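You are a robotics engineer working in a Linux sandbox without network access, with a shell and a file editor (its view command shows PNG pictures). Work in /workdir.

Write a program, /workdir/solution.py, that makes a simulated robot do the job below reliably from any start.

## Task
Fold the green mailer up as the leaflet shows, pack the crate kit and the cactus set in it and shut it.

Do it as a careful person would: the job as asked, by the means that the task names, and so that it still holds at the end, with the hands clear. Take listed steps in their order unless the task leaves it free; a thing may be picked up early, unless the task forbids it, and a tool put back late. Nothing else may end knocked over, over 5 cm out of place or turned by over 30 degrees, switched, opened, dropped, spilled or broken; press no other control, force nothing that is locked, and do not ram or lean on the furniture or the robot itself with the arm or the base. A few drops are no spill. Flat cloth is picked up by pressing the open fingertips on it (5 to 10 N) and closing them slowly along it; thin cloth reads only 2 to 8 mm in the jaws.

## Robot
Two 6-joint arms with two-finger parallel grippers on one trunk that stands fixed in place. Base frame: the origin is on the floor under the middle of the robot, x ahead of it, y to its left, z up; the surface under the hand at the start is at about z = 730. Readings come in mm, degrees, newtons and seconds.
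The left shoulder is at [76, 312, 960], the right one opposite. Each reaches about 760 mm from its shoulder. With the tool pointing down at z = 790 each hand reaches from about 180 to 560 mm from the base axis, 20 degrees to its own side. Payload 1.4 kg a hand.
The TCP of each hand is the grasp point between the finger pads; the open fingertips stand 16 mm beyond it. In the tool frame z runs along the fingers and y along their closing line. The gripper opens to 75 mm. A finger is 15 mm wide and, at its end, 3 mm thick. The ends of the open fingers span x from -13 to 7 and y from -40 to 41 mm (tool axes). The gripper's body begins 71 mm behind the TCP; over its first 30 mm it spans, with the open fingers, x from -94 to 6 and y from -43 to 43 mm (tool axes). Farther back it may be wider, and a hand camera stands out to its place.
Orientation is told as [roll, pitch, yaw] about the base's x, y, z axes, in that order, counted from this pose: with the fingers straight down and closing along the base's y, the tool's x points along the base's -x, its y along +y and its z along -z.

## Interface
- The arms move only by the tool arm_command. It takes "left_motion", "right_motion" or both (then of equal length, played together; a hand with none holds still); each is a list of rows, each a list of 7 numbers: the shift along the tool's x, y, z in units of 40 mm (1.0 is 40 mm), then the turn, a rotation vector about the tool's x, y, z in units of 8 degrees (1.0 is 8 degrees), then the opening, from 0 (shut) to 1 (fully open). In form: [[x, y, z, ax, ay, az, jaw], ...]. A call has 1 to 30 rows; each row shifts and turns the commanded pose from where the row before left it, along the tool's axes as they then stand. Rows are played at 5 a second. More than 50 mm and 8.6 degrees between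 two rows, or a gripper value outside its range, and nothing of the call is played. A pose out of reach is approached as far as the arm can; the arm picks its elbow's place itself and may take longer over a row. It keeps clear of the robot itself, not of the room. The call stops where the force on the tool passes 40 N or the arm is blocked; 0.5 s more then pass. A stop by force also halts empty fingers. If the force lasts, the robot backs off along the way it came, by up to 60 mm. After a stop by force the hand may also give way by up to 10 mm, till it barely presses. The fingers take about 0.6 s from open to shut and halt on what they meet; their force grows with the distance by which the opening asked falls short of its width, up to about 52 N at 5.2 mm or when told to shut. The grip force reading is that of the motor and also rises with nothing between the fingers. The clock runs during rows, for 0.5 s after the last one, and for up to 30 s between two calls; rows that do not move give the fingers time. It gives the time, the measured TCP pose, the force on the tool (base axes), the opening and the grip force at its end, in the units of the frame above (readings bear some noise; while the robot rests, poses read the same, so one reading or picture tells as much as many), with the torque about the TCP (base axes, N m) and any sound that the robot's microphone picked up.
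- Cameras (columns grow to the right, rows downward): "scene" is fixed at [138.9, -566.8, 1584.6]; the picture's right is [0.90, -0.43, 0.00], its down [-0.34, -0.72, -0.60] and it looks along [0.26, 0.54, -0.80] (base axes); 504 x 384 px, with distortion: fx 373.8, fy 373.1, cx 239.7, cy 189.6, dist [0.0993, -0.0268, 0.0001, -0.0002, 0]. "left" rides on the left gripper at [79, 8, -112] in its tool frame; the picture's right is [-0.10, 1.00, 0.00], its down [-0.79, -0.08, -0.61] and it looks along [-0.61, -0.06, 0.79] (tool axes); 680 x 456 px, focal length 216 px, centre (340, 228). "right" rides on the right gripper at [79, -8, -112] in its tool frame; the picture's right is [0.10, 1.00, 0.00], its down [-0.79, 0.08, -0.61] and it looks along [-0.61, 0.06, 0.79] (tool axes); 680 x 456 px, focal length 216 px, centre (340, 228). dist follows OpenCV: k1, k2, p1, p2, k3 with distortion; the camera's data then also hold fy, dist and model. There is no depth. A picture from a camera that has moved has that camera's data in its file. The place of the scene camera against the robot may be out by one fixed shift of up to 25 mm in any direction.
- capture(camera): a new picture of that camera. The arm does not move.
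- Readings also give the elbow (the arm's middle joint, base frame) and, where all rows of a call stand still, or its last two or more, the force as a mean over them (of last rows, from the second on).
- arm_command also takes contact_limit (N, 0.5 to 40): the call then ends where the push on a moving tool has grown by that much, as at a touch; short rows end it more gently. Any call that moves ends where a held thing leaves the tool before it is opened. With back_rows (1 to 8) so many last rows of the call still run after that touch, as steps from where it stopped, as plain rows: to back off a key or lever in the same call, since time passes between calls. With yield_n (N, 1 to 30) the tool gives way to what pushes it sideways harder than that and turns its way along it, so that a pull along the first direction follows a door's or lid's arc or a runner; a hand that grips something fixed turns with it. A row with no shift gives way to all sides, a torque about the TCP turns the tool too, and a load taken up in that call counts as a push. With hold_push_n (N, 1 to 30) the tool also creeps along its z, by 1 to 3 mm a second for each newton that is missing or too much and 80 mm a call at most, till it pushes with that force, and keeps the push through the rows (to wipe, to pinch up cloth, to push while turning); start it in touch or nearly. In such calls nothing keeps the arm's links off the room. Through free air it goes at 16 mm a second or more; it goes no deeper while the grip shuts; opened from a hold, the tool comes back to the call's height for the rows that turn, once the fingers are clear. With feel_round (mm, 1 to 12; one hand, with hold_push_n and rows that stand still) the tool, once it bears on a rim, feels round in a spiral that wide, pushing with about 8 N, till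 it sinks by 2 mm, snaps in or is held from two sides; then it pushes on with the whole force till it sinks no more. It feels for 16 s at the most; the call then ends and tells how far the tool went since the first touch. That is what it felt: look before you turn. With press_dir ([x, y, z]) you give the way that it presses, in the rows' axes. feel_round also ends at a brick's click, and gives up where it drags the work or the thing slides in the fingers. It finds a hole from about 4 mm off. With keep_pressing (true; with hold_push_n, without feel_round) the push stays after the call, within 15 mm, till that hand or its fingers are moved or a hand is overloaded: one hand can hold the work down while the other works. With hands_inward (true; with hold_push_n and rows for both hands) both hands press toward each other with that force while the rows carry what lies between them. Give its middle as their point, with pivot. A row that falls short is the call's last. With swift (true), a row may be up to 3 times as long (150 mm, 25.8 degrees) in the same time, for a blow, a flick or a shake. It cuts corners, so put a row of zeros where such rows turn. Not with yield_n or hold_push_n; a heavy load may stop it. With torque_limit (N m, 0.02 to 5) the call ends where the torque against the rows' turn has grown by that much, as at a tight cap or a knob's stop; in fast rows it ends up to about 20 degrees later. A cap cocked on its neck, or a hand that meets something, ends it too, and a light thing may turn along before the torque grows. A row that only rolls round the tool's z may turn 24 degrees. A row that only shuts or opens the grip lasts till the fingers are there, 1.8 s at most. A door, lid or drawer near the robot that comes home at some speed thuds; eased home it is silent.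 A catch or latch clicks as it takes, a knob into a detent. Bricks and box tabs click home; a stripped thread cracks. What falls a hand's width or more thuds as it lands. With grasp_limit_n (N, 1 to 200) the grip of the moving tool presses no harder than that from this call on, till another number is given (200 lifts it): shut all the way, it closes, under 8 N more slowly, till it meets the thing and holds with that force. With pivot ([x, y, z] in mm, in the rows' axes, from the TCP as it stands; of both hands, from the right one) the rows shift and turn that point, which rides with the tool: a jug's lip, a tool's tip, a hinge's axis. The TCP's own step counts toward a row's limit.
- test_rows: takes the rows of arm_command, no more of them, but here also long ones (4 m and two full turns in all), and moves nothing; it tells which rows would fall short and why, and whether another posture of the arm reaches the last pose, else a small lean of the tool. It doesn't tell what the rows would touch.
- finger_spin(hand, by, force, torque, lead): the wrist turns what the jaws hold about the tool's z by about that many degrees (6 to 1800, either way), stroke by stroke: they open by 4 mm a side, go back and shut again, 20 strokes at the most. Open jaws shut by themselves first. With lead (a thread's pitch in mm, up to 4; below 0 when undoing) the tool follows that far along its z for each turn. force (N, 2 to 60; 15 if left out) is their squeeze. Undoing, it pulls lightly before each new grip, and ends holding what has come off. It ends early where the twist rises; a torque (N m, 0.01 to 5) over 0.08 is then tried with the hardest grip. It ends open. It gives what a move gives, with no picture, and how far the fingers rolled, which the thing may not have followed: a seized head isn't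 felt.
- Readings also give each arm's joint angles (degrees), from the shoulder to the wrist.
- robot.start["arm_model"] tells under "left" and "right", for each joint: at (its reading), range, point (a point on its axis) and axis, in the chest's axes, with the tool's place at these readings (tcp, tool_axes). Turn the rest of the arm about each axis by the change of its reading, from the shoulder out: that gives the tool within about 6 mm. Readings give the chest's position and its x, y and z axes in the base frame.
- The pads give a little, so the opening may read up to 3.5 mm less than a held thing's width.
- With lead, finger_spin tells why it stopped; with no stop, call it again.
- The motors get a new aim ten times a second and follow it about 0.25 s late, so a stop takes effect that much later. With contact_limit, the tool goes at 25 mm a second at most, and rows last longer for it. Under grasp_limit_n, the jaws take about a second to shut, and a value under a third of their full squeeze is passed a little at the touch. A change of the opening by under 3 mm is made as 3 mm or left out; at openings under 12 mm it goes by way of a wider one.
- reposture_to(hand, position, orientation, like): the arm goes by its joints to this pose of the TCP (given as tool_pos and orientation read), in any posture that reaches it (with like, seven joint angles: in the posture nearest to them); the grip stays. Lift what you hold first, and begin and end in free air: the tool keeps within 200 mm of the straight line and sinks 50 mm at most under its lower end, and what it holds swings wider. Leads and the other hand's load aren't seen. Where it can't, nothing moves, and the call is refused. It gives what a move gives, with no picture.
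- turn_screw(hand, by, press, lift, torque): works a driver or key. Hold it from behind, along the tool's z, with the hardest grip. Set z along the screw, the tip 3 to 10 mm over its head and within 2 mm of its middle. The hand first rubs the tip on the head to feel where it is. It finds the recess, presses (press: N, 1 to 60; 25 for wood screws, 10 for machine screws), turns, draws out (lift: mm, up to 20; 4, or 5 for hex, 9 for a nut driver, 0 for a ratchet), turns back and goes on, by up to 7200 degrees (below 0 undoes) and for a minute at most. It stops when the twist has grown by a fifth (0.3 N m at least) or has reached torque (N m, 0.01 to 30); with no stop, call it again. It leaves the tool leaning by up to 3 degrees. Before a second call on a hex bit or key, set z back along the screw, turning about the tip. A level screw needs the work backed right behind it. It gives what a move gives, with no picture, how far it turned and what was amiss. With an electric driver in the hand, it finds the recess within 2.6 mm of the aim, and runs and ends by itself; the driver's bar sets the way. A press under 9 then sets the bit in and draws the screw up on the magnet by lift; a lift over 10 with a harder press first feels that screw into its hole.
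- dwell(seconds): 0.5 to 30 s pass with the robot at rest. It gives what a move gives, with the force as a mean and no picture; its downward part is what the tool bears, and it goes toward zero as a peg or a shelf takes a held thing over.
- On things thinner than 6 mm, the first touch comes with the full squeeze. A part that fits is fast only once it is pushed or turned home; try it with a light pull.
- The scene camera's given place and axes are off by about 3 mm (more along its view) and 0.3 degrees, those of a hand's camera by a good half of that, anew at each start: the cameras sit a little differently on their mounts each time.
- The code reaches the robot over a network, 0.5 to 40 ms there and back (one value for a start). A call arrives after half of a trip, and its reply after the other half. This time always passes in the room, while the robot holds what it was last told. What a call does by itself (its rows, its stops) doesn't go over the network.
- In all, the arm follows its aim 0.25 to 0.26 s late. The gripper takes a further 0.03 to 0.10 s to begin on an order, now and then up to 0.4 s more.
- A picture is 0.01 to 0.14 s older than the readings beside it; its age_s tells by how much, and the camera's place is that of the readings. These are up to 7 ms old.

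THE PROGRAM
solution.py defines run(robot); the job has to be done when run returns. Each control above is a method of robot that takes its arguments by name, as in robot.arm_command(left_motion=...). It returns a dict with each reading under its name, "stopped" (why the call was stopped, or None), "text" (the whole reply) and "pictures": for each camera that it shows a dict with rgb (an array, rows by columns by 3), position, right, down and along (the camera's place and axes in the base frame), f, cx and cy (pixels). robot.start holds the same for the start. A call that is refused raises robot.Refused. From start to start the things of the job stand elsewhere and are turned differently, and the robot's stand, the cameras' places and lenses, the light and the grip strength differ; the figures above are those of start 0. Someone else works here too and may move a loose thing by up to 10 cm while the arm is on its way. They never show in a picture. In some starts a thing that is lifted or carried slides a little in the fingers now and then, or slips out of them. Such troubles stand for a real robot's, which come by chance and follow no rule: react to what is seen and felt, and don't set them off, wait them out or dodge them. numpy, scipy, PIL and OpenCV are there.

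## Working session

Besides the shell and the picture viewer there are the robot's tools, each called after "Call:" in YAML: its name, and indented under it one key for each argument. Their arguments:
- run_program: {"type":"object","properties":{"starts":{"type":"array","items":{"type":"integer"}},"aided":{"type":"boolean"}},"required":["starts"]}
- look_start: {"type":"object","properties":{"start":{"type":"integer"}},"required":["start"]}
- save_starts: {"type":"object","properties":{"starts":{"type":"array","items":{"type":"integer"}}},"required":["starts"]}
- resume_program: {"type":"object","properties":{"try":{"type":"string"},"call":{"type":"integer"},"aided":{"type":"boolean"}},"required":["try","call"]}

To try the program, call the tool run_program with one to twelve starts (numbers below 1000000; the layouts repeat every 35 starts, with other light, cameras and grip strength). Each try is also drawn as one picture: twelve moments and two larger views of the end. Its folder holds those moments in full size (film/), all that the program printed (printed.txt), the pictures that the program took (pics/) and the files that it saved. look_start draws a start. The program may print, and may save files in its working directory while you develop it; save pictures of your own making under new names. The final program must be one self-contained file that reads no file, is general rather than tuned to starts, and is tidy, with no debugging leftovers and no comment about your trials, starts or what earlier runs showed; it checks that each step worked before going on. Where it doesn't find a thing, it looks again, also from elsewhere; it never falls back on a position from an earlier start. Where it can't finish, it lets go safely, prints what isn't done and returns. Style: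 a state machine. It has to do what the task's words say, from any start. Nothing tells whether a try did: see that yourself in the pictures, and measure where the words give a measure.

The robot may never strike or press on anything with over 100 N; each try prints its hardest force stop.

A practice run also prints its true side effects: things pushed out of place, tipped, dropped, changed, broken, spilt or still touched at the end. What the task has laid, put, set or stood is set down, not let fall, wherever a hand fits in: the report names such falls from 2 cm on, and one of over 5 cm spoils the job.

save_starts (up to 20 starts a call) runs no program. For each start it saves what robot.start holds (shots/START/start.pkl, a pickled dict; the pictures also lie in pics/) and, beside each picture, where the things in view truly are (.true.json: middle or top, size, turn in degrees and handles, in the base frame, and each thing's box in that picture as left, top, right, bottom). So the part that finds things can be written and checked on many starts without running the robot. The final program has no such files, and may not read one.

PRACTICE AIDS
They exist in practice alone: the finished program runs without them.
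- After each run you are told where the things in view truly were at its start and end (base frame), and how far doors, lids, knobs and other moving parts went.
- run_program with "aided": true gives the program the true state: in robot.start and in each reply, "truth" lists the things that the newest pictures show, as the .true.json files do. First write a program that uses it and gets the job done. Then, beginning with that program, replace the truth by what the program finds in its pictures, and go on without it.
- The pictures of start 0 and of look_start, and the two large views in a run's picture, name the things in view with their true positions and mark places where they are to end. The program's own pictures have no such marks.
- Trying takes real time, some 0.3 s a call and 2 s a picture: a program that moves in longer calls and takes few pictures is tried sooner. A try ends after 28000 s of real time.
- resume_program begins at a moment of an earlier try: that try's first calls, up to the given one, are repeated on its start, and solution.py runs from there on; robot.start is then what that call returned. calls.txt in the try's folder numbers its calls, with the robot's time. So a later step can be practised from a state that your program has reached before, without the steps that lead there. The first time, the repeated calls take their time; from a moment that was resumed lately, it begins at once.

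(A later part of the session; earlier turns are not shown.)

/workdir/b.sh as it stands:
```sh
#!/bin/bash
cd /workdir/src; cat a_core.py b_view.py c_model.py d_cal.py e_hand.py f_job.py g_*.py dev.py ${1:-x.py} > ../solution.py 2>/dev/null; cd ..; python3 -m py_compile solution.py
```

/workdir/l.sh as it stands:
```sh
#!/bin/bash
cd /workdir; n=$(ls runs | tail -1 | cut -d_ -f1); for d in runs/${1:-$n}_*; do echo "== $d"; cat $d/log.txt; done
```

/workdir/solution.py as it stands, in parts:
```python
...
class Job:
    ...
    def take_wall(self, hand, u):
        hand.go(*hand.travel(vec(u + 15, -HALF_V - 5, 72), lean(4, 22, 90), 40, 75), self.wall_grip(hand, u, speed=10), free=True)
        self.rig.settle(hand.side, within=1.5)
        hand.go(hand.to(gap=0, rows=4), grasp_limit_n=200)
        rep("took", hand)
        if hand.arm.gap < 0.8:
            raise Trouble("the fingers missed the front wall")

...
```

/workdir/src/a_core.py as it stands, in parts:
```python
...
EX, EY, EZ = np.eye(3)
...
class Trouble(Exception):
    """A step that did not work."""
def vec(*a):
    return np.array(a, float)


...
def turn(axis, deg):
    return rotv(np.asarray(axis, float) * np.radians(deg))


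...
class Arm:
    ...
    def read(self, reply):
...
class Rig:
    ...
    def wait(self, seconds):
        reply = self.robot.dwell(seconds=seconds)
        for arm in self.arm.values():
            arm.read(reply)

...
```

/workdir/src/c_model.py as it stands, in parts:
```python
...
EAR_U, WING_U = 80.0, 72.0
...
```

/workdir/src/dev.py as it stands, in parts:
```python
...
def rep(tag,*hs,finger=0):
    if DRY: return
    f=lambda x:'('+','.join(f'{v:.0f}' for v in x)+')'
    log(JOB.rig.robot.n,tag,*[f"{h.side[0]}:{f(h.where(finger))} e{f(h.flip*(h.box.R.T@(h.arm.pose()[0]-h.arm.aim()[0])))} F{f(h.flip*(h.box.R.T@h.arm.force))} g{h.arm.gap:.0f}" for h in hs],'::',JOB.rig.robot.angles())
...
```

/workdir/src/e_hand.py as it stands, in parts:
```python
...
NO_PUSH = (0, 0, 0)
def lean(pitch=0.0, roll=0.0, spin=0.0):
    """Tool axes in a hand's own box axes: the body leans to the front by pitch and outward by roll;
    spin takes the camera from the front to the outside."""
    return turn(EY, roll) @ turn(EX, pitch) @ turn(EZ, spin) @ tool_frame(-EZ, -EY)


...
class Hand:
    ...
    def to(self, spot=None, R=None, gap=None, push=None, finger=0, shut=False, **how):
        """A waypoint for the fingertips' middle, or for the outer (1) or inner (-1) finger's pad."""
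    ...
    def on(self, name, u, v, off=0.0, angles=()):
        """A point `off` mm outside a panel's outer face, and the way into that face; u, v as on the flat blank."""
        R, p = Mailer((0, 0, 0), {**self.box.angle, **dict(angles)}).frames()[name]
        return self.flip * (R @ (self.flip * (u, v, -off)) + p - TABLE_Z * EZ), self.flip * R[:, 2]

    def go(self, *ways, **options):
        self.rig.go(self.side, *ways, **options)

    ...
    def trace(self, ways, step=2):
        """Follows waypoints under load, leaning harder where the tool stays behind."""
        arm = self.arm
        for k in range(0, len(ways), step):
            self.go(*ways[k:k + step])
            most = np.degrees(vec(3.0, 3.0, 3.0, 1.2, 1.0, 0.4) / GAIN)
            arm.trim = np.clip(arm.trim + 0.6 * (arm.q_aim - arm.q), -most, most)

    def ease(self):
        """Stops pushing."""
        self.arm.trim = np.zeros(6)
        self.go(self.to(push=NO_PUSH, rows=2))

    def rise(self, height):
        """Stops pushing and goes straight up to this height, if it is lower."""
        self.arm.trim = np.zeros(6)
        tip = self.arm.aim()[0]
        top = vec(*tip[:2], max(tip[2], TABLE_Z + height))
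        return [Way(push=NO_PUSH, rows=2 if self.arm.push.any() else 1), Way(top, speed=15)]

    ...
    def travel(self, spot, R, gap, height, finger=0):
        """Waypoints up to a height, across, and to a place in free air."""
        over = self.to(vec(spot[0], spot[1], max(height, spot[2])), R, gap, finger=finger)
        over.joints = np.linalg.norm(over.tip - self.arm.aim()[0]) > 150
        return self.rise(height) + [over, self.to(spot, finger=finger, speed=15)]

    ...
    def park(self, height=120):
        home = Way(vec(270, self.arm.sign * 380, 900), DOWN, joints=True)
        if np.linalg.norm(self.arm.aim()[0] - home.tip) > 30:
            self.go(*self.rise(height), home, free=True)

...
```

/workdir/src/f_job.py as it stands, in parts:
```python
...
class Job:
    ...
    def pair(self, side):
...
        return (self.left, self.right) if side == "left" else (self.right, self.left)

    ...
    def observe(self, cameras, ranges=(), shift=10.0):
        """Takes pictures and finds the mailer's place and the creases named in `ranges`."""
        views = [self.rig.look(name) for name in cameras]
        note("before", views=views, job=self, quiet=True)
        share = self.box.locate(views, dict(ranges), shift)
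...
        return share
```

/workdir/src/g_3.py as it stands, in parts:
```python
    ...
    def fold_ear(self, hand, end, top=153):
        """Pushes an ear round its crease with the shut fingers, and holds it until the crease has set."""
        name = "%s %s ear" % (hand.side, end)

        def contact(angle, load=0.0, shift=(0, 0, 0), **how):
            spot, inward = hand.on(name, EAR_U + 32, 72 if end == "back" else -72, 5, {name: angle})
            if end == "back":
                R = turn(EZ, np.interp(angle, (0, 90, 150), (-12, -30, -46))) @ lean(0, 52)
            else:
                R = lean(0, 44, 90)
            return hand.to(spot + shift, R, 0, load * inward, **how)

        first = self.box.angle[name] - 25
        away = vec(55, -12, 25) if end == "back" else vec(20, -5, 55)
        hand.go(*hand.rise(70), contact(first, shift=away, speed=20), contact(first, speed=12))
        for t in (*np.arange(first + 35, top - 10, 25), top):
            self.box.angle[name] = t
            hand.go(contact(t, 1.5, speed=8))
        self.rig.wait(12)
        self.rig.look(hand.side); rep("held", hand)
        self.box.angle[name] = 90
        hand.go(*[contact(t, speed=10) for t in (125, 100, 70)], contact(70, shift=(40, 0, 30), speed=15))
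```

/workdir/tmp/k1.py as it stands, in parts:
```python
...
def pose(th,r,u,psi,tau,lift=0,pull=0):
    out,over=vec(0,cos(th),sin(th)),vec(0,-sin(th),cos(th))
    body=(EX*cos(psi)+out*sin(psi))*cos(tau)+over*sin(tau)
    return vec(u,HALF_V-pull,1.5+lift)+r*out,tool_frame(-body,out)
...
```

View /workdir/tmp/a.png

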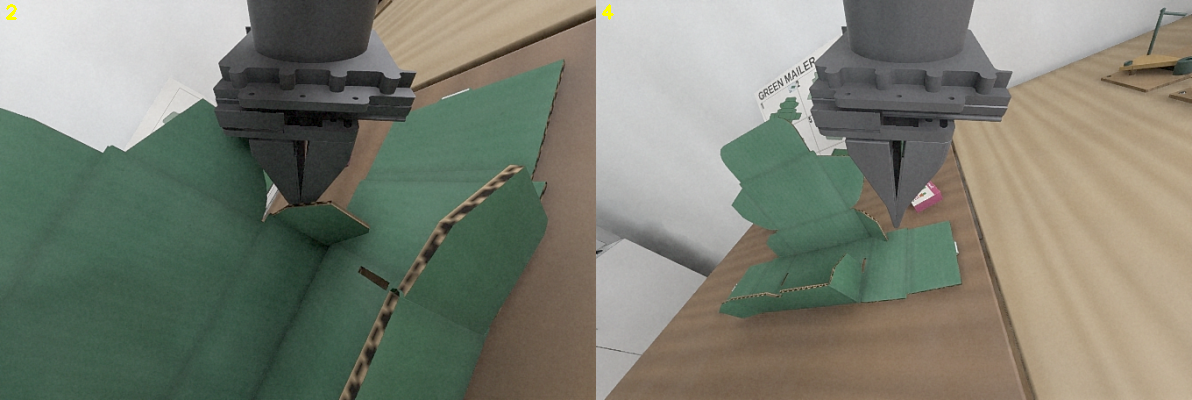

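```bash
cd /workdir && sed -n 60,351p src/a_core.py
```

```text
    return np.column_stack([x, np.cross(z, x), z])


# ---------------------------------------------------------------- one arm
JOINTS = [0, 1, 3, 4, 5, 6]
GAIN = vec(80, 80, 80, 10, 10, 10)  # N m per radian
LAG = vec(0.2, 0.6, 0.35, 0.25, 0.35, 0.3)  # degrees that friction holds a joint back
# calibration: joint offsets, camera shift and turn, sag under weight, backlash
CAL_MEAN = np.r_[np.zeros(12), 0, 0.03, 0.08, 0.35, 0.1, 0, -0.12, np.zeros(5)]
CAL_SPREAD = np.r_[[2.0] * 6, [1.5] * 3, [0.2] * 3, 0.01, 0.03, 0.06, 0.2, 0.2, 0.01, [0.08] * 6]


class Arm:
    """Kinematics of one arm, with the difference between read and true pose."""

    def __init__(self, start, side):
        model = start["arm_model"][side]
        chest = np.array(start["chest position"], float)
        self.side = side
        self.sign = 1 if side == "left" else -1
        self.q0 = np.array(model["at"])[JOINTS]
        self.limits = np.array(model["range"])[JOINTS]
        self.points = np.array(model["point"])[JOINTS] + chest
        self.axes = np.array([unit(a) for a in np.array(model["axis"])[JOINTS]])
        self.tcp0 = np.array(model["tcp"]) + chest
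        u, _, vt = np.linalg.svd(np.array(model["tool_axes"]).T)
        self.rot0 = u @ vt
        self.cal = CAL_MEAN.copy()
        self.way = np.zeros(6)  # the way that each joint last went
        self.lag = np.array([-LAG, LAG])
        self.jaw = 1.0
        self.q = self.q0.copy()
        self.read(start)
        self.sync()

    def chain(self, q):
        R, t = np.eye(3), np.zeros(3)
        points, axes = np.zeros((6, 3)), np.zeros((6, 3))
        for i in range(6):
            points[i], axes[i] = R @ self.points[i] + t, R @ self.axes[i]
            step = rotv(self.axes[i] * np.radians(q[i] - self.q0[i]))
            t = t + R @ (self.points[i] - step @ self.points[i])
            R = R @ step
        return R @ self.tcp0 + t, R @ self.rot0, points, axes

    def fk(self, q):
        return self.chain(q)[:2]

    def ik(self, p, R, q=None):
        """Joint angles for a TCP pose, or None."""
        if q is None:
            d = p - self.points[0]
            q = vec(-self.sign * np.degrees(np.arctan2(d[1], d[0])), 45, 70, 50, 90, 0)
            Rq = self.fk(q)[1]
            q[5] = self.sign * np.degrees(np.arctan2(R[:, 0] @ Rq[:, 1], R[:, 0] @ Rq[:, 0])) * (Rq[:, 2] @ self.chain(q)[3][5]) * self.sign
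        q = np.array(q, float)
        for _ in range(40):
            pc, Rc, points, axes = self.chain(q)
            err = np.r_[p - pc, 200 * logm(R @ Rc.T)]
            if np.abs(err).max() < 0.02:
                return q
            jac = np.vstack([np.cross(axes, pc - points).T, 200 * axes.T])
            dq = np.degrees(np.linalg.solve(jac.T @ jac + 25 * np.eye(6), jac.T @ err))
            q = q + dq * min(1.0, 25 / np.abs(dq).max())
        return None

    def margin(self, q):
        """Degrees from the nearest joint limit."""
        if q is None:
            return -99.0
        return min((q - self.limits[:, 0]).min(), (self.limits[:, 1] - q).min())

    def weight_torque(self, q):
        p, R, pts, axes = self.chain(q)
        middles = [(pts[1] + pts[2]) / 2, (pts[2] + pts[3]) / 2, pts[4], p - R @ vec(40, 0, 110)]
        torque = np.zeros(6)
        for middle, kg, n in zip(middles, (1.3, 1.0, 0.8, 0.7), (2, 3, 4, 6)):
            d = middle - pts[:n]
            torque[:n] += 0.0098 * kg * (d[:, 0] * axes[:n, 1] - d[:, 1] * axes[:n, 0])
        return torque

    def slack(self, q, way, cal=None, torque=None):
        """True minus read joint angles."""
        cal = self.cal if cal is None else cal
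        torque = self.weight_torque(q) if torque is None else torque
        return cal[:6] + cal[12:18] * torque + cal[18:24] * way

    def read(self, reply):
        s = self.side
        self.read_pose = np.array(reply[s + "_tool_pos"], float), from_rpy(*reply[s + "_orientation"])
        rough = np.array(reply[s + "_joint angles"], float)[JOINTS]
        fine = self.ik(*self.read_pose, rough)
        self.q = rough if fine is None else (rough + fine) / 2
        self.gap = reply[s + "_finger_gap"]
        self.force = np.array(reply[s + "_wrist_force"], float)

    def sync(self):
        """Takes the commanded pose to be where the arm is."""
        self.cmd = self.read_pose
        self.q_cmd = self.q.copy()
        self.q_aim = self.q.copy()
        self.push = np.zeros(4)
        self.trim = np.zeros(6)  # how far the commands lead, to bear an unforeseen load

    def pose(self):
        """True place of the fingertips and the tool's axes."""
        return self.pose_at(self.q)

    def pose_at(self, q):
        p, R = self.fk(q + self.slack(q, self.way))
        return p + TIP * R[:, 2], R

    def aim(self):
        return self.pose_at(self.q_aim)

    def hulls(self, whole):
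        """Corner points of convex pieces that enclose the hand, or the whole arm."""
        tip, R = self.pose()

        def slab(x0, x1, y0, y1, z):
            return [tip + R @ vec(x, y, -z) for x in (x0, x1) for y in (y0, y1)]

        half = self.gap / 2
        out = [slab(-96, 8, -46, 46, 85) + slab(-96, 8, -46, 46, 120), slab(-80, -8, -36, 36, 120) + slab(-80, -8, -36, 36, 175)]
        for s in (-1, 1):
            knee = slab(-28, 7, s * half, s * (half + 13), 35)
            out += [slab(-8, 7, s * half, s * (half + 4), -1) + knee, knee + slab(-90, 7, s * half * 0.3, s * (half * 0.3 + 34), 85)]
        if whole:
            out.append(slab(-20, 102, -24, 24, 112) + slab(-20, 102, -24, 24, 160))
            joints = self.chain(self.q + self.cal[:6])[2]
            ball = 55 * np.vstack([np.eye(3), -np.eye(3), np.mgrid[-1:2:2, -1:2:2, -1:2:2].reshape(3, -1).T * 0.58])
            out += [np.vstack([a + ball, b + ball]) for a, b in zip(joints, joints[1:])]
        return [np.array(points) for points in out]

    def solve(self, tip, R, q=None):
        """Joint readings at which the fingertips truly have this pose, or None."""
        q = self.ik(tip - TIP * R[:, 2], R, q)
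        if q is None:
            return None
        return q - self.slack(q - self.slack(q, self.way), self.way)

    def reach(self, tip, R):
        return self.margin(self.solve(tip, R))

    def row(self, q, push, jaw, assist=1.0):
        """The next row: aims at joint angles q, ahead of friction, pushing with `push` newtons."""
        self.way = np.clip(self.way + (q - self.q_aim) / 0.1, -1, 1)
        self.q_aim, self.push, self.jaw = q, push, jaw
        lag = self.lag.mean(0) + assist * self.way * (self.lag[1] - self.lag[0]) / 2
        return self.row_to(q + lag + self.trim + self.wind_up(q, push))

    def wind_up(self, q, push):
        if not push.any():
            return np.zeros(6)
        p, R, points, axes = self.chain(q)
        spot = p + TIP * R[:, 2] + push[3] * R[:, 1]
        return np.degrees(np.cross(axes, spot - points) @ push[:3] / 1000 / GAIN)

    def row_to(self, q_cmd):
        q_cmd = np.clip(q_cmd, self.limits[:, 0] + 0.5, self.limits[:, 1] - 0.5)
        p0, R0 = self.cmd
        p, R = self.fk(q_cmd)
        shift, spin = R0.T @ (p - p0), np.degrees(logm(R0.T @ R))
        share = min(1.0, 49 / max(np.linalg.norm(shift), 1e-9), 8.5 / max(np.linalg.norm(spin), 1e-9))
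        shift, spin = shift * share, spin * share
        self.cmd = p0 + R0 @ shift, R0 @ rotv(np.radians(spin))
        self.q_cmd = q_cmd
        return [float(x) for x in (*(shift / 40), *(spin / 8), self.jaw)]

    def learn_lag(self):
        """At rest in free air: notes how far each joint stays behind its command."""
        seen = self.q_cmd - self.q
        for j in range(6):
            if abs(self.way[j]) > 0.99 and abs(self.q_aim[j] - self.q[j]) < 0.8:
                k = int(self.way[j] > 0)
                self.lag[k, j] += 0.3 * (seen[j] - self.lag[k, j])

    def mend_row(self):
        """A row that takes out what is left between aim and reading."""
        err = self.q_aim - self.q
        q_cmd = self.q_cmd.copy()
        for j in np.flatnonzero(np.abs(err) > vec(0.06, 0.06, 0.07, 0.12, 0.15, 0.3)):
            way = np.sign(err[j])
            mid, half = self.lag[:, j].mean(), (self.lag[1, j] - self.lag[0, j]) / 2
            if way * (self.q_cmd[j] - self.q[j] - mid) > 0.5 * half:
                q_cmd[j] += err[j]
            else:
                q_cmd[j] = self.q_aim[j] + mid + 0.9 * way * half
            self.way[j] = way
        return self.row_to(q_cmd)


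class Way:
    """A waypoint: fingertips' place, tool axes, and how to get there."""

    def __init__(self, tip=None, R=None, jaw=None, push=None, speed=30.0, rows=1, joints=False):
        self.tip, self.R, self.jaw, self.push = tip, R, jaw, push
        self.speed, self.rows, self.joints = speed, rows, joints


# ---------------------------------------------------------------- both arms
class Rig:
    """Plays waypoints on both arms."""

    def __init__(self, robot):
        self.robot = robot
        self.reply = robot.start
        self.arm = {side: Arm(robot.start, side) for side in HANDS}
        self.sounds = []
        self.scene_mend = None

    def plan(self, arm, ways):
        """Joint angles, push and opening for each row of a list of waypoints."""
        steps = []
        q, push, jaw = arm.q_aim, arm.push, arm.jaw
        tip, R = arm.aim()
        for way in ways:
            tip1 = tip if way.tip is None else np.asarray(way.tip, float)
            R1 = R if way.R is None else way.R
            push1 = push if way.push is None else np.r_[way.push, 0.0][:4]
            jaw1 = jaw if way.jaw is None else way.jaw
            spin = logm(R.T @ R1)
            n = max(way.rows, np.linalg.norm(tip1 - tip) / way.speed,
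                    np.degrees(np.linalg.norm(spin)) / min(7.0, way.speed * 0.6))
            q_from, q_to = q, arm.solve(tip1, R1) if way.joints else None
            if way.joints:
                if arm.margin(q_to) < 1:
                    raise Trouble("the %s hand cannot reach %s" % (arm.side, np.round(tip1)))
                poses = [arm.fk(q + (q_to - q) * k / 8) for k in range(9)]
                n = max([n] + [8 * max(np.linalg.norm(b[0] - a[0]) / way.speed,
                                       np.degrees(np.linalg.norm(logm(a[1].T @ b[1]))) / 7)
                               for a, b in zip(poses, poses[1:])])
            n = int(np.ceil(n - 1e-6))
            for k in range(1, n + 1):
                s = k / n
                if way.joints:
                    q = q_from + (q_to - q_from) * s
                elif way.tip is not None or way.R is not None:
                    q = arm.solve(tip + (tip1 - tip) * s, R @ rotv(spin * s), q)
                    if arm.margin(q) < 0.5:
                        raise Trouble("the %s hand cannot reach %s" % (arm.side, np.round(tip1)))
                steps.append((q, push + (push1 - push) * s, jaw + (jaw1 - jaw) * s))
            tip, R, push, jaw = tip1, R1, push1, jaw1
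        return steps

    def send(self, rows, **options):
        reply = self.robot.arm_command(**{side + "_motion": r for side, r in rows.items()}, **options)
        self.reply = reply
        for arm in self.arm.values():
            arm.read(reply)
        self.sounds += [line for line in reply["text"].split("\n") if "sound" in line or "click" in line]
        short = [key + ": " + str(reply[key]) for key in reply if "reach" in key]
        if reply["stopped"] or short:
            for side in rows:
                self.arm[side].sync()
            raise Trouble("a move was cut short: %s" % (reply["stopped"] or short[0]))

    def move(self, left=(), right=(), free=False, **options):
        """Plays the waypoints; `free` says that the hands end in free air."""
        plans = {side: self.plan(self.arm[side], ways) for side, ways in zip(HANDS, (left, right)) if ways}
        total = max(len(p) for p in plans.values())
        for first in range(0, total, 30):
            count = min(30, total - first)
            rows = {}
            for side, steps in plans.items():
                arm = self.arm[side]
                if first < len(steps):
                    part = [arm.row(*step) for step in steps[first:first + count]]
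                    rows[side] = part + [[0.0] * 6 + [arm.jaw]] * (count - len(part))
            self.send(rows, **options)
        if free:
            for side in plans:
                self.arm[side].learn_lag()

    def go(self, side, *ways, **options):
        self.move(**{side: ways}, **options)

    def settle(self, *sides, within=0.8, tries=3):
        """In free air: corrects until the fingertips are where they were aimed."""
        for _ in range(tries):
            off = [s for s in sides if np.linalg.norm(self.arm[s].pose()[0] - self.arm[s].aim()[0]) > within]
            if not off:
                return
            self.send({s: [self.arm[s].mend_row()] for s in off})

    def wait(self, seconds):
        reply = self.robot.dwell(seconds=seconds)
        for arm in self.arm.values():
            arm.read(reply)

    def look(self, name):
        return View(name, self.robot.capture(camera=name)["pictures"][name], self.arm, self.scene_mend)
```

```bash
cd /workdir && cat src/f_job.py src/dev.py
```

```text
# ---------------------------------------------------------------- the job
# Calibration views: shift from the blank's middle (ahead, to the own side, up), then roll, pitch and spin.
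VIEWS = [(0, 110, 110, 0, -20, -60), (-20, 40, 60, 15, -20, -20), (0, -30, 70, -20, -25, 20),
         (20, 20, 110, 0, -5, 60), (70, 60, 60, 25, -25, 50), (-50, 130, 50, -25, 0, 0), (40, 120, 130, 20, -35, -40)]
MIDDLE = (0, 60, 0)


class Job:
    def __init__(self, robot):
        self.rig = Rig(robot)
        self.box = Mailer((420, 0, 0))
        self.left, self.right = (Hand(self.rig, side, self.box) for side in HANDS)

    def pair(self, side):
        """The hand on that side, and the other one."""
        return (self.left, self.right) if side == "left" else (self.right, self.left)

    def find(self):
        homes = {side: [Way(vec(270, arm.sign * 380, 900), DOWN, jaw=0, joints=True)] for side, arm in self.rig.arm.items()}
        self.rig.move(**homes, free=True)
        view = self.rig.look("scene")
        self.box.search([view], 250, 180)
        if self.box.fit([view]) < 0.5:
            raise Trouble("the blank is not in sight")

    def calibrate(self):
        shots, touches = [], []
        for hand in (self.left, self.right):
            arm, s = hand.arm, hand.arm.sign
            for dx, dy, dz, roll, pitch, spin in VIEWS:
                tip = self.box.at(0, 0, dz) + vec(dx, s * dy, 0)
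                bearing = np.degrees(np.arctan2(*(tip - arm.points[0])[1::-1]))
                tools = [from_rpy(0, pitch - more, bearing) @ DOWN @ turn(EX, s * roll) @ turn(EZ, s * spin) @ DOWN
                         for more in range(0, 50, 5)]
                tools = [R for R in tools if arm.reach(tip, R) > 8]
                if not tools:
                    continue
                hand.go(Way(tip, tools[0], joints=True), free=True)
                view, seen = self.rig.look(hand.side), Mailer(self.box.place)
                seen.search([view], 60, 12)
                matches = lock_on(view, seen)
                if matches:
                    shots.append((view, matches))
            self.box.place = calibrate(self.rig.arm, shots, touches, self.box.place)[0]
            for ahead, aside, yaw in ((0, 40, 60), (-10, 110, 0)):
                spot, R = self.card_near(self.box.at(0, 0, 0) + vec(ahead, s * aside, 0)), from_rpy(0, 0, -s * yaw)
                hand.go(Way(spot + 30 * EZ, R, joints=True), Way(spot - 10 * EZ, speed=8))
                touches.append((hand.side, arm.q.copy(), arm.way.copy(), TABLE_Z + CARD - 0.25 * arm.force[2]))
                hand.go(Way(spot + 30 * EZ))
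            hand.park(60)
        self.box.place, misfit = calibrate(self.rig.arm, shots, touches, self.box.place)
        note("calibrated", len(shots), misfit, self.box.place)
        view = self.rig.look("scene")
        R, p = view.R, view.p
        seen = Mailer(self.box.place)
        seen.search([view], 60, 6)
        seen.fit([view])
        view.p = p + self.box.at(0, 0, 0) - seen.at(0, 0, 0)
        if lock_on(view, self.box, shift=15, tilt=1.5):
            self.rig.scene_mend = view.R @ R.T, view.p - p

    def card_near(self, point):
        """The nearest place that is well inside the flat blank."""
        u, v, _ = self.box.local(point)
        spots = [self.box.at(np.clip(u, -180, 180), np.clip(v, -25, 25), 0),
                 self.box.at(np.clip(u, -55, 55), np.clip(v, -80, 220), 0)]
        return min(spots, key=lambda p: np.linalg.norm(p - point))

    def observe(self, cameras, ranges=(), shift=10.0):
        """Takes pictures and finds the mailer's place and the creases named in `ranges`."""
        views = [self.rig.look(name) for name in cameras]
        note("before", views=views, job=self, quiet=True)
        share = self.box.locate(views, dict(ranges), shift)
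        note("seen", "".join(c[0] for c in cameras), share, job=self, ranges=ranges)
        return share


# ======================= dev helpers
import pickle, time, os, json
np.set_printoptions(precision=1,suppress=True,linewidth=200)
LOGF=None;DRY=False;JOB=None
def log(*a):
    global LOGF
    if DRY: return
    if LOGF is None: LOGF=open('log.txt','a')
    print(*[f'{x:.2f}' if isinstance(x,float) else x for x in a],file=LOGF,flush=True)
SHORT={'front wall':('F','front'),'back wall':('B','back'),'lid':('lid','lid'),'tuck flap':('tuck','tuck')}
for s_,c_ in(('left','L'),('right','R')):
    SHORT.update({s_+' '+a:(c_+b,s_+' '+c) for a,b,c in(('front ear','fe','front ear'),('back ear','be','back ear'),('outer wall','o','outer'),('wall top','t','top'),('inner wall','i','inner'),('lid wing','w','wing'))})
class Spy:
    def __init__(s,robot,n=0):
        s.robot=robot;s.n=n;s.start=robot.start;s.Refused=robot.Refused;s.truth={};s.told={};s.last='';s.fresh={};s.t=0;s.take(robot.start)
    def take(s,r):
        s.t=r.get('t',s.t)
        if r.get('truth'):
            s.fresh={t['name']:t for t in r['truth']};s.truth.update(s.fresh)
    def __getattr__(s,k):
        f=getattr(s.robot,k)
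        def g(**kw):
            old=s.fresh;r=f(**kw);s.n+=1;s.take(r)
            if k=='capture' and s.last=='capture': s.fresh={**old,**s.fresh}
            s.last=k
            if k=='arm_command':
                ex=[l[:150] for l in r['text'].split('\n') if not l.startswith(('left_','right_','chest','t:')) and 'joints allow' not in l]
                if ex: log('   #',s.n,ex)
            return r
        return g
    def now(s): return {v[1]:s.truth['green mailer '+k]['now'] for k,v in SHORT.items() if 'green mailer '+k in s.truth}
    def angles(s):
        o=' '.join(f"{v[0]}={s.fresh['green mailer '+k]['now']:.0f}" for k,v in SHORT.items() if 'green mailer '+k in s.fresh and abs(s.fresh['green mailer '+k]['now']-s.told.get(k,0))>1.5)
        s.told.update({k:s.fresh['green mailer '+k]['now'] for k,v in SHORT.items() if v[0]+'=' in o})
        m=s.fresh.get('green mailer')
        return o+(f" |{m['centre'][0]:.0f},{m['centre'][1]:.0f},{m['yaw']:.0f}"+(f" tilt {m['tilt']}" if m['tilt'] else '') if m else '')
def reg():
    import sys,types
    m=types.ModuleType('sol');m.__dict__.update(globals());sys.modules['sol']=m
    for v in list(globals().values()):
        if isinstance(v,type) and v.__module__==__name__: v.__module__='sol'
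def save(name,job):
    if DRY: return
    reg();r=job.rig.robot;job.rig.robot=None
    pickle.dump((job,r.n),open(f'ck_{name}.pkl','wb'));job.rig.robot=r
    log('CHECKPOINT',name,'call',r.n,'t',r.t)
def load(path,robot):
    global JOB
    reg();JOB,n=pickle.load(open('/workdir/runs/'+path,'rb'))
    JOB.rig.robot=Spy(robot,n);return JOB
def new(robot):
    global JOB
    JOB=Job(Spy(robot));return JOB
def note(*a,views=None,job=None,quiet=False,ranges=()):
    if DRY: return
    spy=JOB.rig.robot;t=spy.now()
    if views:
        b=job.box;reg()
        pickle.dump(([{k:x for k,x in v.__dict__.items() if k not in('green','mix','arm')} for v in views],b.place,b.angle,t),open(f'ob_{spy.n:03d}.pkl','wb'))
    if quiet: return
    if job:
        b=job.box;fr=[v for k,v in SHORT.items() if 'green mailer '+k in spy.fresh]
        log(spy.n,*a,b.place,' '.join(f'{v[0]}~{b.angle[v[1]]:.0f}' for v in SHORT.values() if v[1] in ranges or v in fr and abs(b.angle[v[1]]-t[v[1]])>4),'::',spy.angles())
    else: log(spy.n,*a)
def rep(tag,*hs,finger=0):
    if DRY: return
    f=lambda x:'('+','.join(f'{v:.0f}' for v in x)+')'
    log(JOB.rig.robot.n,tag,*[f"{h.side[0]}:{f(h.where(finger))} e{f(h.flip*(h.box.R.T@(h.arm.pose()[0]-h.arm.aim()[0])))} F{f(h.flip*(h.box.R.T@h.arm.force))} g{h.arm.gap:.0f}" for h in hs],'::',JOB.rig.robot.angles())
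def cheat(job):
    if not DRY: job.box.angle.update(job.rig.robot.now())
def guard(f):
    def run(robot):
        try: f(robot)
        except Exception as e:
            if DRY: raise
            import traceback;log('EXC',repr(e)[:200],[f'{x.name}:{x.line[:50]}' for x in traceback.extract_tb(e.__traceback__)[1:] if x.name not in('go','move','send')][-3:])
    return run
```

```bash
cd /workdir && grep -n "trace" src/*.py | grep -v "def trace" | cut -c1-140; python3 - <<'E'
import re
p='src/e_hand.py';s=open(p).read()
s=s.replace('''    def ease(self):''','''    def follow(self, ways, within=5.0, tries=3):
        """Goes from waypoint to waypoint under load, each till it is reached; tells how far off the last one it is."""
        for way in ways:
            for _ in range(tries):
                self.trace([way])
                off = np.linalg.norm(self.arm.pose()[0] - way.tip)
                if off < within:
                    break
        return off

    def ease(self):''')
open(p,'w').write(s)
p='src/g_3.py';s=open(p).read()
s=s.replace('''        for t in (*np.arange(first + 35, top - 10, 25), top):
            self.box.angle[name] = t
            hand.go(contact(t, 1.5, speed=8))
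        self.rig.wait(12)
''','''        for t in (*np.arange(first + 35, top - 10, 22), top):
            hand.follow([contact(t, 2, speed=8)])
            rep("%.0f" % t, hand)
        self.rig.wait(12)
''').replace('''        self.box.angle[name] = 90
''','''        self.box.angle[name] = 90
        hand.ease()
''').replace('EAR_U + 32','EAR_U + 34')
open(p,'w').write(s)
E
./b.sh
```

```text
src/dev.py:78:            import traceback;log('EXC',repr(e)[:200],[f'{x.name}:{x.line[:50]}' for x in traceback.extract_tb(e.__traceback__)
src/dry_dev.py:29:    import traceback
src/dry_dev.py:37:    if bad: print('  tight',bad,[f'{f.name}:{f.line[:40]}' for f in traceback.extract_stack()[1:-1] if f.name not in('go',
```

Call:
resume_program:
  try: "042_start0"
  call: 112
  aided: true

```text
start 0: the program ran to its end; ended at 437 s after 101 calls; force stops 0; side effects: none; picture: runs/044_start0/film.png
truly, at the start (base frame, mm): green mailer middle [398.0, 28.0, 731.0], turned -102.0 degrees; crate kit middle [585.0, 206.0, 738.0], turned -118.0 degrees; green mailer inside top [402.0, 27.0, 733.0], turned -102.0 degrees; cactus set middle [526.0, -179.0, 738.0], turned -158.0 degrees; stair tread middle [271.0, -570.0, 772.0], turned -180.0 degrees; stair tread middle [368.0, -570.0, 772.0], turned -180.0 degrees; newel post middle [470.0, -542.0, 769.0], turned 180.0 degrees; glazed roof panel middle [118.0, -560.0, 738.0], turned 180.0 degrees; stair tread middle [271.0, -662.0, 772.0], turned -180.0 degrees; stair tread middle [368.0, -662.0, 772.0], turned -180.0 degrees; pole sleeve middle [520.0, -542.0, 763.0], turned 180.0 degrees; green mailer left inner wall middle [434.0, 200.0, 731.0], turned to -0.0 degrees (shut 90.0, open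 0.0); tiled stair base middle [520.0, -675.0, 839.0], turned 180.0 degrees; green mailer right inner wall middle [363.0, -145.0, 731.0], turned to -0.0 degrees (shut 90.0, open 0.0); green mailer left wall top middle [428.0, 169.0, 731.0], turned to -0.0 degrees (shut 90.0, open 0.0); green mailer right wall top middle [369.0, -114.0, 731.0], turned to -0.0 degrees (shut 90.0, open 0.0)
truly, at the end (base frame, mm): green mailer middle [402.0, -5.0, 731.0], turned -91.0 degrees; crate kit middle [585.0, 206.0, 738.0], turned -118.0 degrees; green mailer inside top [406.0, -5.0, 733.0], turned -91.0 degrees; cactus set middle [526.0, -179.0, 738.0], turned -158.0 degrees; stair tread middle [271.0, -570.0, 772.0], turned -180.0 degrees; stair tread middle [368.0, -570.0, 772.0], turned -180.0 degrees; glazed roof panel middle [118.0, -560.0, 738.0], turned 180.0 degrees; green mailer left inner wall middle [406.0, 171.0, 732.0], turned to 0.1 degrees (shut 90.0, open 0.0); newel post middle [470.0, -542.0, 769.0], turned 180.0 degrees; green mailer right inner wall middle [399.0, -181.0, 733.0], turned to 1.0 degrees (shut 90.0, open 0.0); green mailer left wall top middle [405.0, 140.0, 732.0], turned to 0.2 degrees (shut 90.0, open 0.0); stair tread middle [271.0, -662.0, 772.0], turned -180.0 degrees; green mailer right wall top middle [400.0, -150.0, 732.0], turned to 0.9 degrees (shut 90.0, open 0.0); green mailer right front ear middle [352.0, -105.0, 759.0], turned to 7.1 degrees (shut 90.0, open 0.0); stair tread middle [368.0, -662.0, 772.0], turned -180.0 degrees; pole sleeve middle [520.0, -542.0, 763.0], turned 180.0 degrees
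truly, parts that move: green mailer left inner wall turns from 90 (shut) to 0 (open) degrees: -0 at the start, -0 to 0.2 on the way, 0.1 at the end; green mailer right inner wall turns from 90 (shut) to 0 (open) degrees: -0 at the start, -0 to 1.2 on the way, 1 at the end; green mailer left wall top turns from 90 (shut) to 0 (open) degrees: -0 at the start, -0 to 0.3 on the way, 0.2 at the end; green mailer right wall top turns from 90 (shut) to 0 (open) degrees: -0 at the start, -0 to 1.1 on the way, 0.9 at the end; green mailer right front ear turns from 90 (shut) to 0 (open) degrees: -6.4 at the start, -6.4 to 19.4 on the way, 7.1 at the end; green mailer left front ear turns from 90 (shut) to 0 (open) degrees: -8 at the start, -8 to 153.5 on the way, 91.8 at the end; green mailer front wall turns from 90 (shut) to 0 (open) degrees: 84.2 at the start, 84.2 to 91.6 on the way, 84.8 at the end; green mailer left outer wall turns from 90 (shut) to 0 (open) degrees: 0.2 at the start, 0.2 to 0.6 on the way, 0.2 at the end
```

```bash
cd /workdir && ./l.sh
```

```text
== runs/044_start0
117 took l:(39,-48,30) e(-1,1,0) F(-0,-1,0) g2 :: F=86 B=80 Lfe=-8 Rfe=-6 |409,-19,-91
120 seen r 0.81 [411.6  -8.7 -89. ] Lfe~0 Rfe~0 :: Rw=4 |409,-19,-91
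124 10 r:(113,50,24) e(-2,-4,-1) F(-0,0,-2) g0 :: F=89 B=86 Rbe=10 |409,-19,-91 tilt 3
125 32 r:(114,45,29) e(-1,3,2) F(1,3,-2) g0 :: F=92 Rbe=13 |408,-19,-91 tilt 6
128 54 r:(105,34,32) e(0,4,3) F(1,2,-0) g0 :: F=90 B=96 Rbe=29 |408,-19,-91 tilt 4
131 76 r:(100,33,33) e(5,10,3) F(3,6,-0) g0 ::  |406,-18,-91 tilt 4
134 98 r:(88,28,31) e(6,9,-0) F(7,6,-1) g0 :: Rbe=34 |398,-13,-90 tilt 2
137 120 r:(75,26,29) e(7,5,-2) F(9,5,0) g0 :: Rbe=41 |392,-6,-89 tilt 1
140 142 r:(65,31,25) e(7,3,-5) F(9,3,2) g0 :: B=94 Rbe=49 |391,-1,-88
143 153 r:(60,35,23) e(7,3,-5) F(11,2,2) g0 :: Rbe=51 |391,0,-87
145 held r:(59,35,23) e(6,3,-5) F(9,-0,3) g0 ::  |391,1,-87
151 10 r:(115,-48,25) e(0,2,-0) F(-1,-2,1) g0 :: B=81 Rfe=7 Rbe=28 |391,-3,-90
152 32 r:(110,-39,24) e(-2,-2,-1) F(0,-2,1) g0 ::  |391,-3,-90
154 54 r:(103,-31,27) e(-2,-4,0) F(1,-2,1) g0 ::  |391,-3,-90
156 76 r:(92,-21,27) e(-2,-2,0) F(-0,-1,1) g0 ::  |391,-3,-90
158 98 r:(82,-18,25) e(0,-2,-2) F(1,-2,0) g0 ::  |391,-3,-90
159 120 r:(68,-21,25) e(-0,-3,-2) F(1,-2,0) g0 ::  |391,-3,-90
162 142 r:(59,-28,24) e(2,-4,-3) F(0,-1,-1) g0 ::  |391,-3,-90
163 153 r:(53,-28,27) e(1,1,1) F(0,2,0) g0 ::  |391,-3,-90
165 held r:(53,-29,28) e(1,0,1) F(0,1,-1) g0 ::  |391,-4,-90
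171 seen r 0.78 [394.    4.1 -88.1] Rfe~5 Rbe~31 :: F=86 B=79 |394,-5,-90
174 took r:(39,-48,29) e(-2,2,0) F(1,-1,0) g2 ::  |398,-4,-90
177 seen l 0.67 [400.3   6.9 -87.7] Lfe~0 ::  |399,-4,-90
181 10 l:(114,50,24) e(-0,-3,-1) F(-1,1,-1) g0 :: F=87 B=87 Lbe=9 |398,-4,-90 tilt 2
182 32 l:(114,45,28) e(-0,3,1) F(0,3,-3) g0 :: F=89 Lbe=14 |398,-4,-90 tilt 4
184 54 l:(106,33,30) e(1,3,1) F(1,2,-2) g0 :: B=88 Lbe=38 |398,-4,-90 tilt 3
185 76 l:(95,26,31) e(1,4,1) F(1,2,-2) g0 :: F=86 Lbe=65 |398,-4,-90
186 98 l:(81,17,30) e(-1,-2,-1) F(1,-0,-1) g0 :: B=80 Lbe=96 |398,-4,-90
187 120 l:(69,25,33) e(1,3,1) F(1,0,-1) g0 :: B=75 Lbe=116 |398,-4,-90
189 142 l:(57,29,32) e(0,2,2) F(1,0,2) g0 :: B=71 Lbe=134 |398,-4,-90
190 153 l:(54,33,28) e(1,1,0) F(2,-3,2) g0 :: B=67 Lbe=143 |398,-4,-90
192 held l:(53,34,29) e(0,3,1) F(0,-2,2) g0 :: Lbe=145 |399,-4,-90
196 10 l:(112,-48,26) e(-2,4,1) F(-1,-4,1) g0 :: Lfe=14 Lbe=86 |401,-5,-91
197 32 l:(110,-41,26) e(-3,-3,1) F(-0,-4,1) g0 :: Lfe=26 |402,-5,-91
198 54 l:(104,-31,28) e(-3,-5,1) F(1,-5,0) g0 :: Lfe=47 |402,-5,-91
199 76 l:(97,-18,26) e(2,1,-1) F(3,-2,1) g0 :: Lfe=68 |403,-5,-91
200 98 l:(82,-14,26) e(0,1,-1) F(2,-2,1) g0 :: Lfe=94 |403,-5,-91
201 120 l:(68,-16,27) e(-1,1,0) F(2,-1,1) g0 :: Lfe=118 |403,-5,-91
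203 142 l:(58,-28,24) e(0,-4,-3) F(0,2,-0) g0 :: Lfe=147 |402,-5,-91
204 153 l:(56,-31,25) e(3,-2,-2) F(-0,2,-1) g0 :: Lfe=153 |402,-5,-91
206 held l:(55,-32,25) e(2,-3,-1) F(1,2,-2) g0 ::  |402,-5,-91
212 seen l 0.70 [399.4   6.9 -89.2] B~79 Lfe~85 Lbe~81 :: Lfe=92 |402,-5,-91
CHECKPOINT ears call 213 t 436.90
```

```bash
cd /workdir && cat > src/g_3.py <<'E'

    def let_go(self, hand):
        hand.go(hand.to(gap=36, push=NO_PUSH, rows=3), hand.back(55))
        hand.park(100)

    def fold_ears(self, side):
        actor, holder = self.pair(side)
        ears = [side + " back ear", side + " front ear"]
        self.take_wall(holder, 38)
        holder.go(holder.to(push=(0, 0, -6), rows=2))
        for _ in range(6):
            actor.go(*actor.travel(vec(175, -10, 90), lean(10, 28), 0, 90), free=True)
            self.observe([side], {"back": (65, 95), **{name: (-10, 115) for name in ears}}, 10)
            todo = [name for name in ears if self.box.angle[name] < 76]
            if not todo:
                break
            self.fold_ear(actor, todo[0])
        self.let_go(holder)
        actor.park()
        if todo:
            raise Trouble("the %s does not stay in" % todo[0])

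    def fold_ear(self, hand, name):
        """Pushes an ear round its crease with the shut fingers, and holds it until the crease has set."""
        back = "back" in name
        top = 158 if back else 153

        def contact(angle, load=0.0, shift=(0, 0, 0), **how):
            spot, inward = hand.on(name, EAR_U + 34, 60 if back else -67, 5, {name: angle})
            R = turn(EZ, np.interp(angle, (0, 90, 150), (10, -25, -46))) @ lean(0, 52) if back else lean(0, 44, 90)
            spot[2] = 14 if back else 19
            return hand.to(spot + shift, R, 0, load * inward, **how)

        first = self.box.angle[name] - 25
        away = vec(55, 5, 30) if back else vec(20, -5, 55)
        hand.go(*hand.rise(70), contact(first, shift=away, speed=20), contact(first, speed=12))
        for t in (*np.arange(first + 35, top - 10, 22), top):
            off = hand.follow([contact(t, 1.5, speed=8)], 6, 2)
            rep("%.0f" % t, hand)
            if off > 12:
                break
        else:
            self.rig.wait(12)
        hand.ease()
        hand.go(*[contact(a, speed=10) for a in np.linspace(t - 25, min(t - 30, 70), 3)],
                contact(min(t - 30, 70), shift=(40, 0, 35), speed=15))
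E
./b.sh
```

```text
(no output)
```

Call:
resume_program:
  try: "042_start0"
  call: 112
  aided: true

```text
start 0: the program ran to its end; ended at 569 s after 149 calls; force stops 0; side effects: none; picture: runs/045_start0/film.png
truly, at the start (base frame, mm): green mailer middle [398.0, 28.0, 731.0], turned -102.0 degrees; crate kit middle [585.0, 206.0, 738.0], turned -118.0 degrees; green mailer inside top [402.0, 27.0, 733.0], turned -102.0 degrees; cactus set middle [526.0, -179.0, 738.0], turned -158.0 degrees; stair tread middle [271.0, -570.0, 772.0], turned -180.0 degrees; stair tread middle [368.0, -570.0, 772.0], turned -180.0 degrees; newel post middle [470.0, -542.0, 769.0], turned 180.0 degrees; glazed roof panel middle [118.0, -560.0, 738.0], turned 180.0 degrees; stair tread middle [271.0, -662.0, 772.0], turned -180.0 degrees; stair tread middle [368.0, -662.0, 772.0], turned -180.0 degrees; pole sleeve middle [520.0, -542.0, 763.0], turned 180.0 degrees; green mailer left inner wall middle [434.0, 200.0, 731.0], turned to -0.0 degrees (shut 90.0, open 0.0); tiled stair base middle [520.0, -675.0, 839.0], turned 180.0 degrees; green mailer right inner wall middle [363.0, -145.0, 731.0], turned to -0.0 degrees (shut 90.0, open 0.0); green mailer left wall top middle [428.0, 169.0, 731.0], turned to -0.0 degrees (shut 90.0, open 0.0); green mailer right wall top middle [369.0, -114.0, 731.0], turned to -0.0 degrees (shut 90.0, open 0.0)
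truly, at the end (base frame, mm): green mailer middle [413.0, -15.0, 731.0], turned -91.0 degrees; crate kit middle [585.0, 206.0, 738.0], turned -118.0 degrees; green mailer inside top [417.0, -15.0, 733.0], turned -91.0 degrees; cactus set middle [526.0, -179.0, 738.0], turned -158.0 degrees; stair tread middle [271.0, -570.0, 772.0], turned -180.0 degrees; stair tread middle [368.0, -570.0, 772.0], turned -180.0 degrees; glazed roof panel middle [118.0, -560.0, 738.0], turned 180.0 degrees; newel post middle [470.0, -542.0, 769.0], turned 180.0 degrees; green mailer right inner wall middle [411.0, -191.0, 733.0], turned to 0.8 degrees (shut 90.0, open 0.0); green mailer left inner wall middle [415.0, 161.0, 732.0], turned to 0.1 degrees (shut 90.0, open 0.0); stair tread middle [271.0, -662.0, 772.0], turned -180.0 degrees; green mailer right wall top middle [411.0, -160.0, 732.0], turned to 0.8 degrees (shut 90.0, open 0.0); green mailer left wall top middle [415.0, 130.0, 732.0], turned to 0.2 degrees (shut 90.0, open 0.0); stair tread middle [368.0, -662.0, 772.0], turned -180.0 degrees; pole sleeve middle [520.0, -542.0, 763.0], turned 180.0 degrees; green mailer right outer wall middle [412.0, -128.0, 732.0], turned to 0.3 degrees (shut 90.0, open 0.0)
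truly, parts that move: green mailer left inner wall turns from 90 (shut) to 0 (open) degrees: -0 at the start, -0 to 0.2 on the way, 0.1 at the end; green mailer right inner wall turns from 90 (shut) to 0 (open) degrees: -0 at the start, -0 to 1.2 on the way, 0.8 at the end; green mailer left wall top turns from 90 (shut) to 0 (open) degrees: -0 at the start, -0 to 0.3 on the way, 0.2 at the end; green mailer right wall top turns from 90 (shut) to 0 (open) degrees: -0 at the start, -0 to 1.1 on the way, 0.8 at the end; green mailer right front ear turns from 90 (shut) to 0 (open) degrees: -6.4 at the start, -6.4 to 159.3 on the way, 95.1 at the end; green mailer left front ear turns from 90 (shut) to 0 (open) degrees: -8 at the start, -8 to 155.2 on the way, 92.7 at the end; green mailer front wall turns from 90 (shut) to 0 (open) degrees: 84.2 at the start, 84.2 to 90 on the way, 84.9 at the end; green mailer left outer wall turns from 90 (shut) to 0 (open) degrees: 0.2 at the start, 0.2 to 0.5 on the way, 0.2 at the end
```

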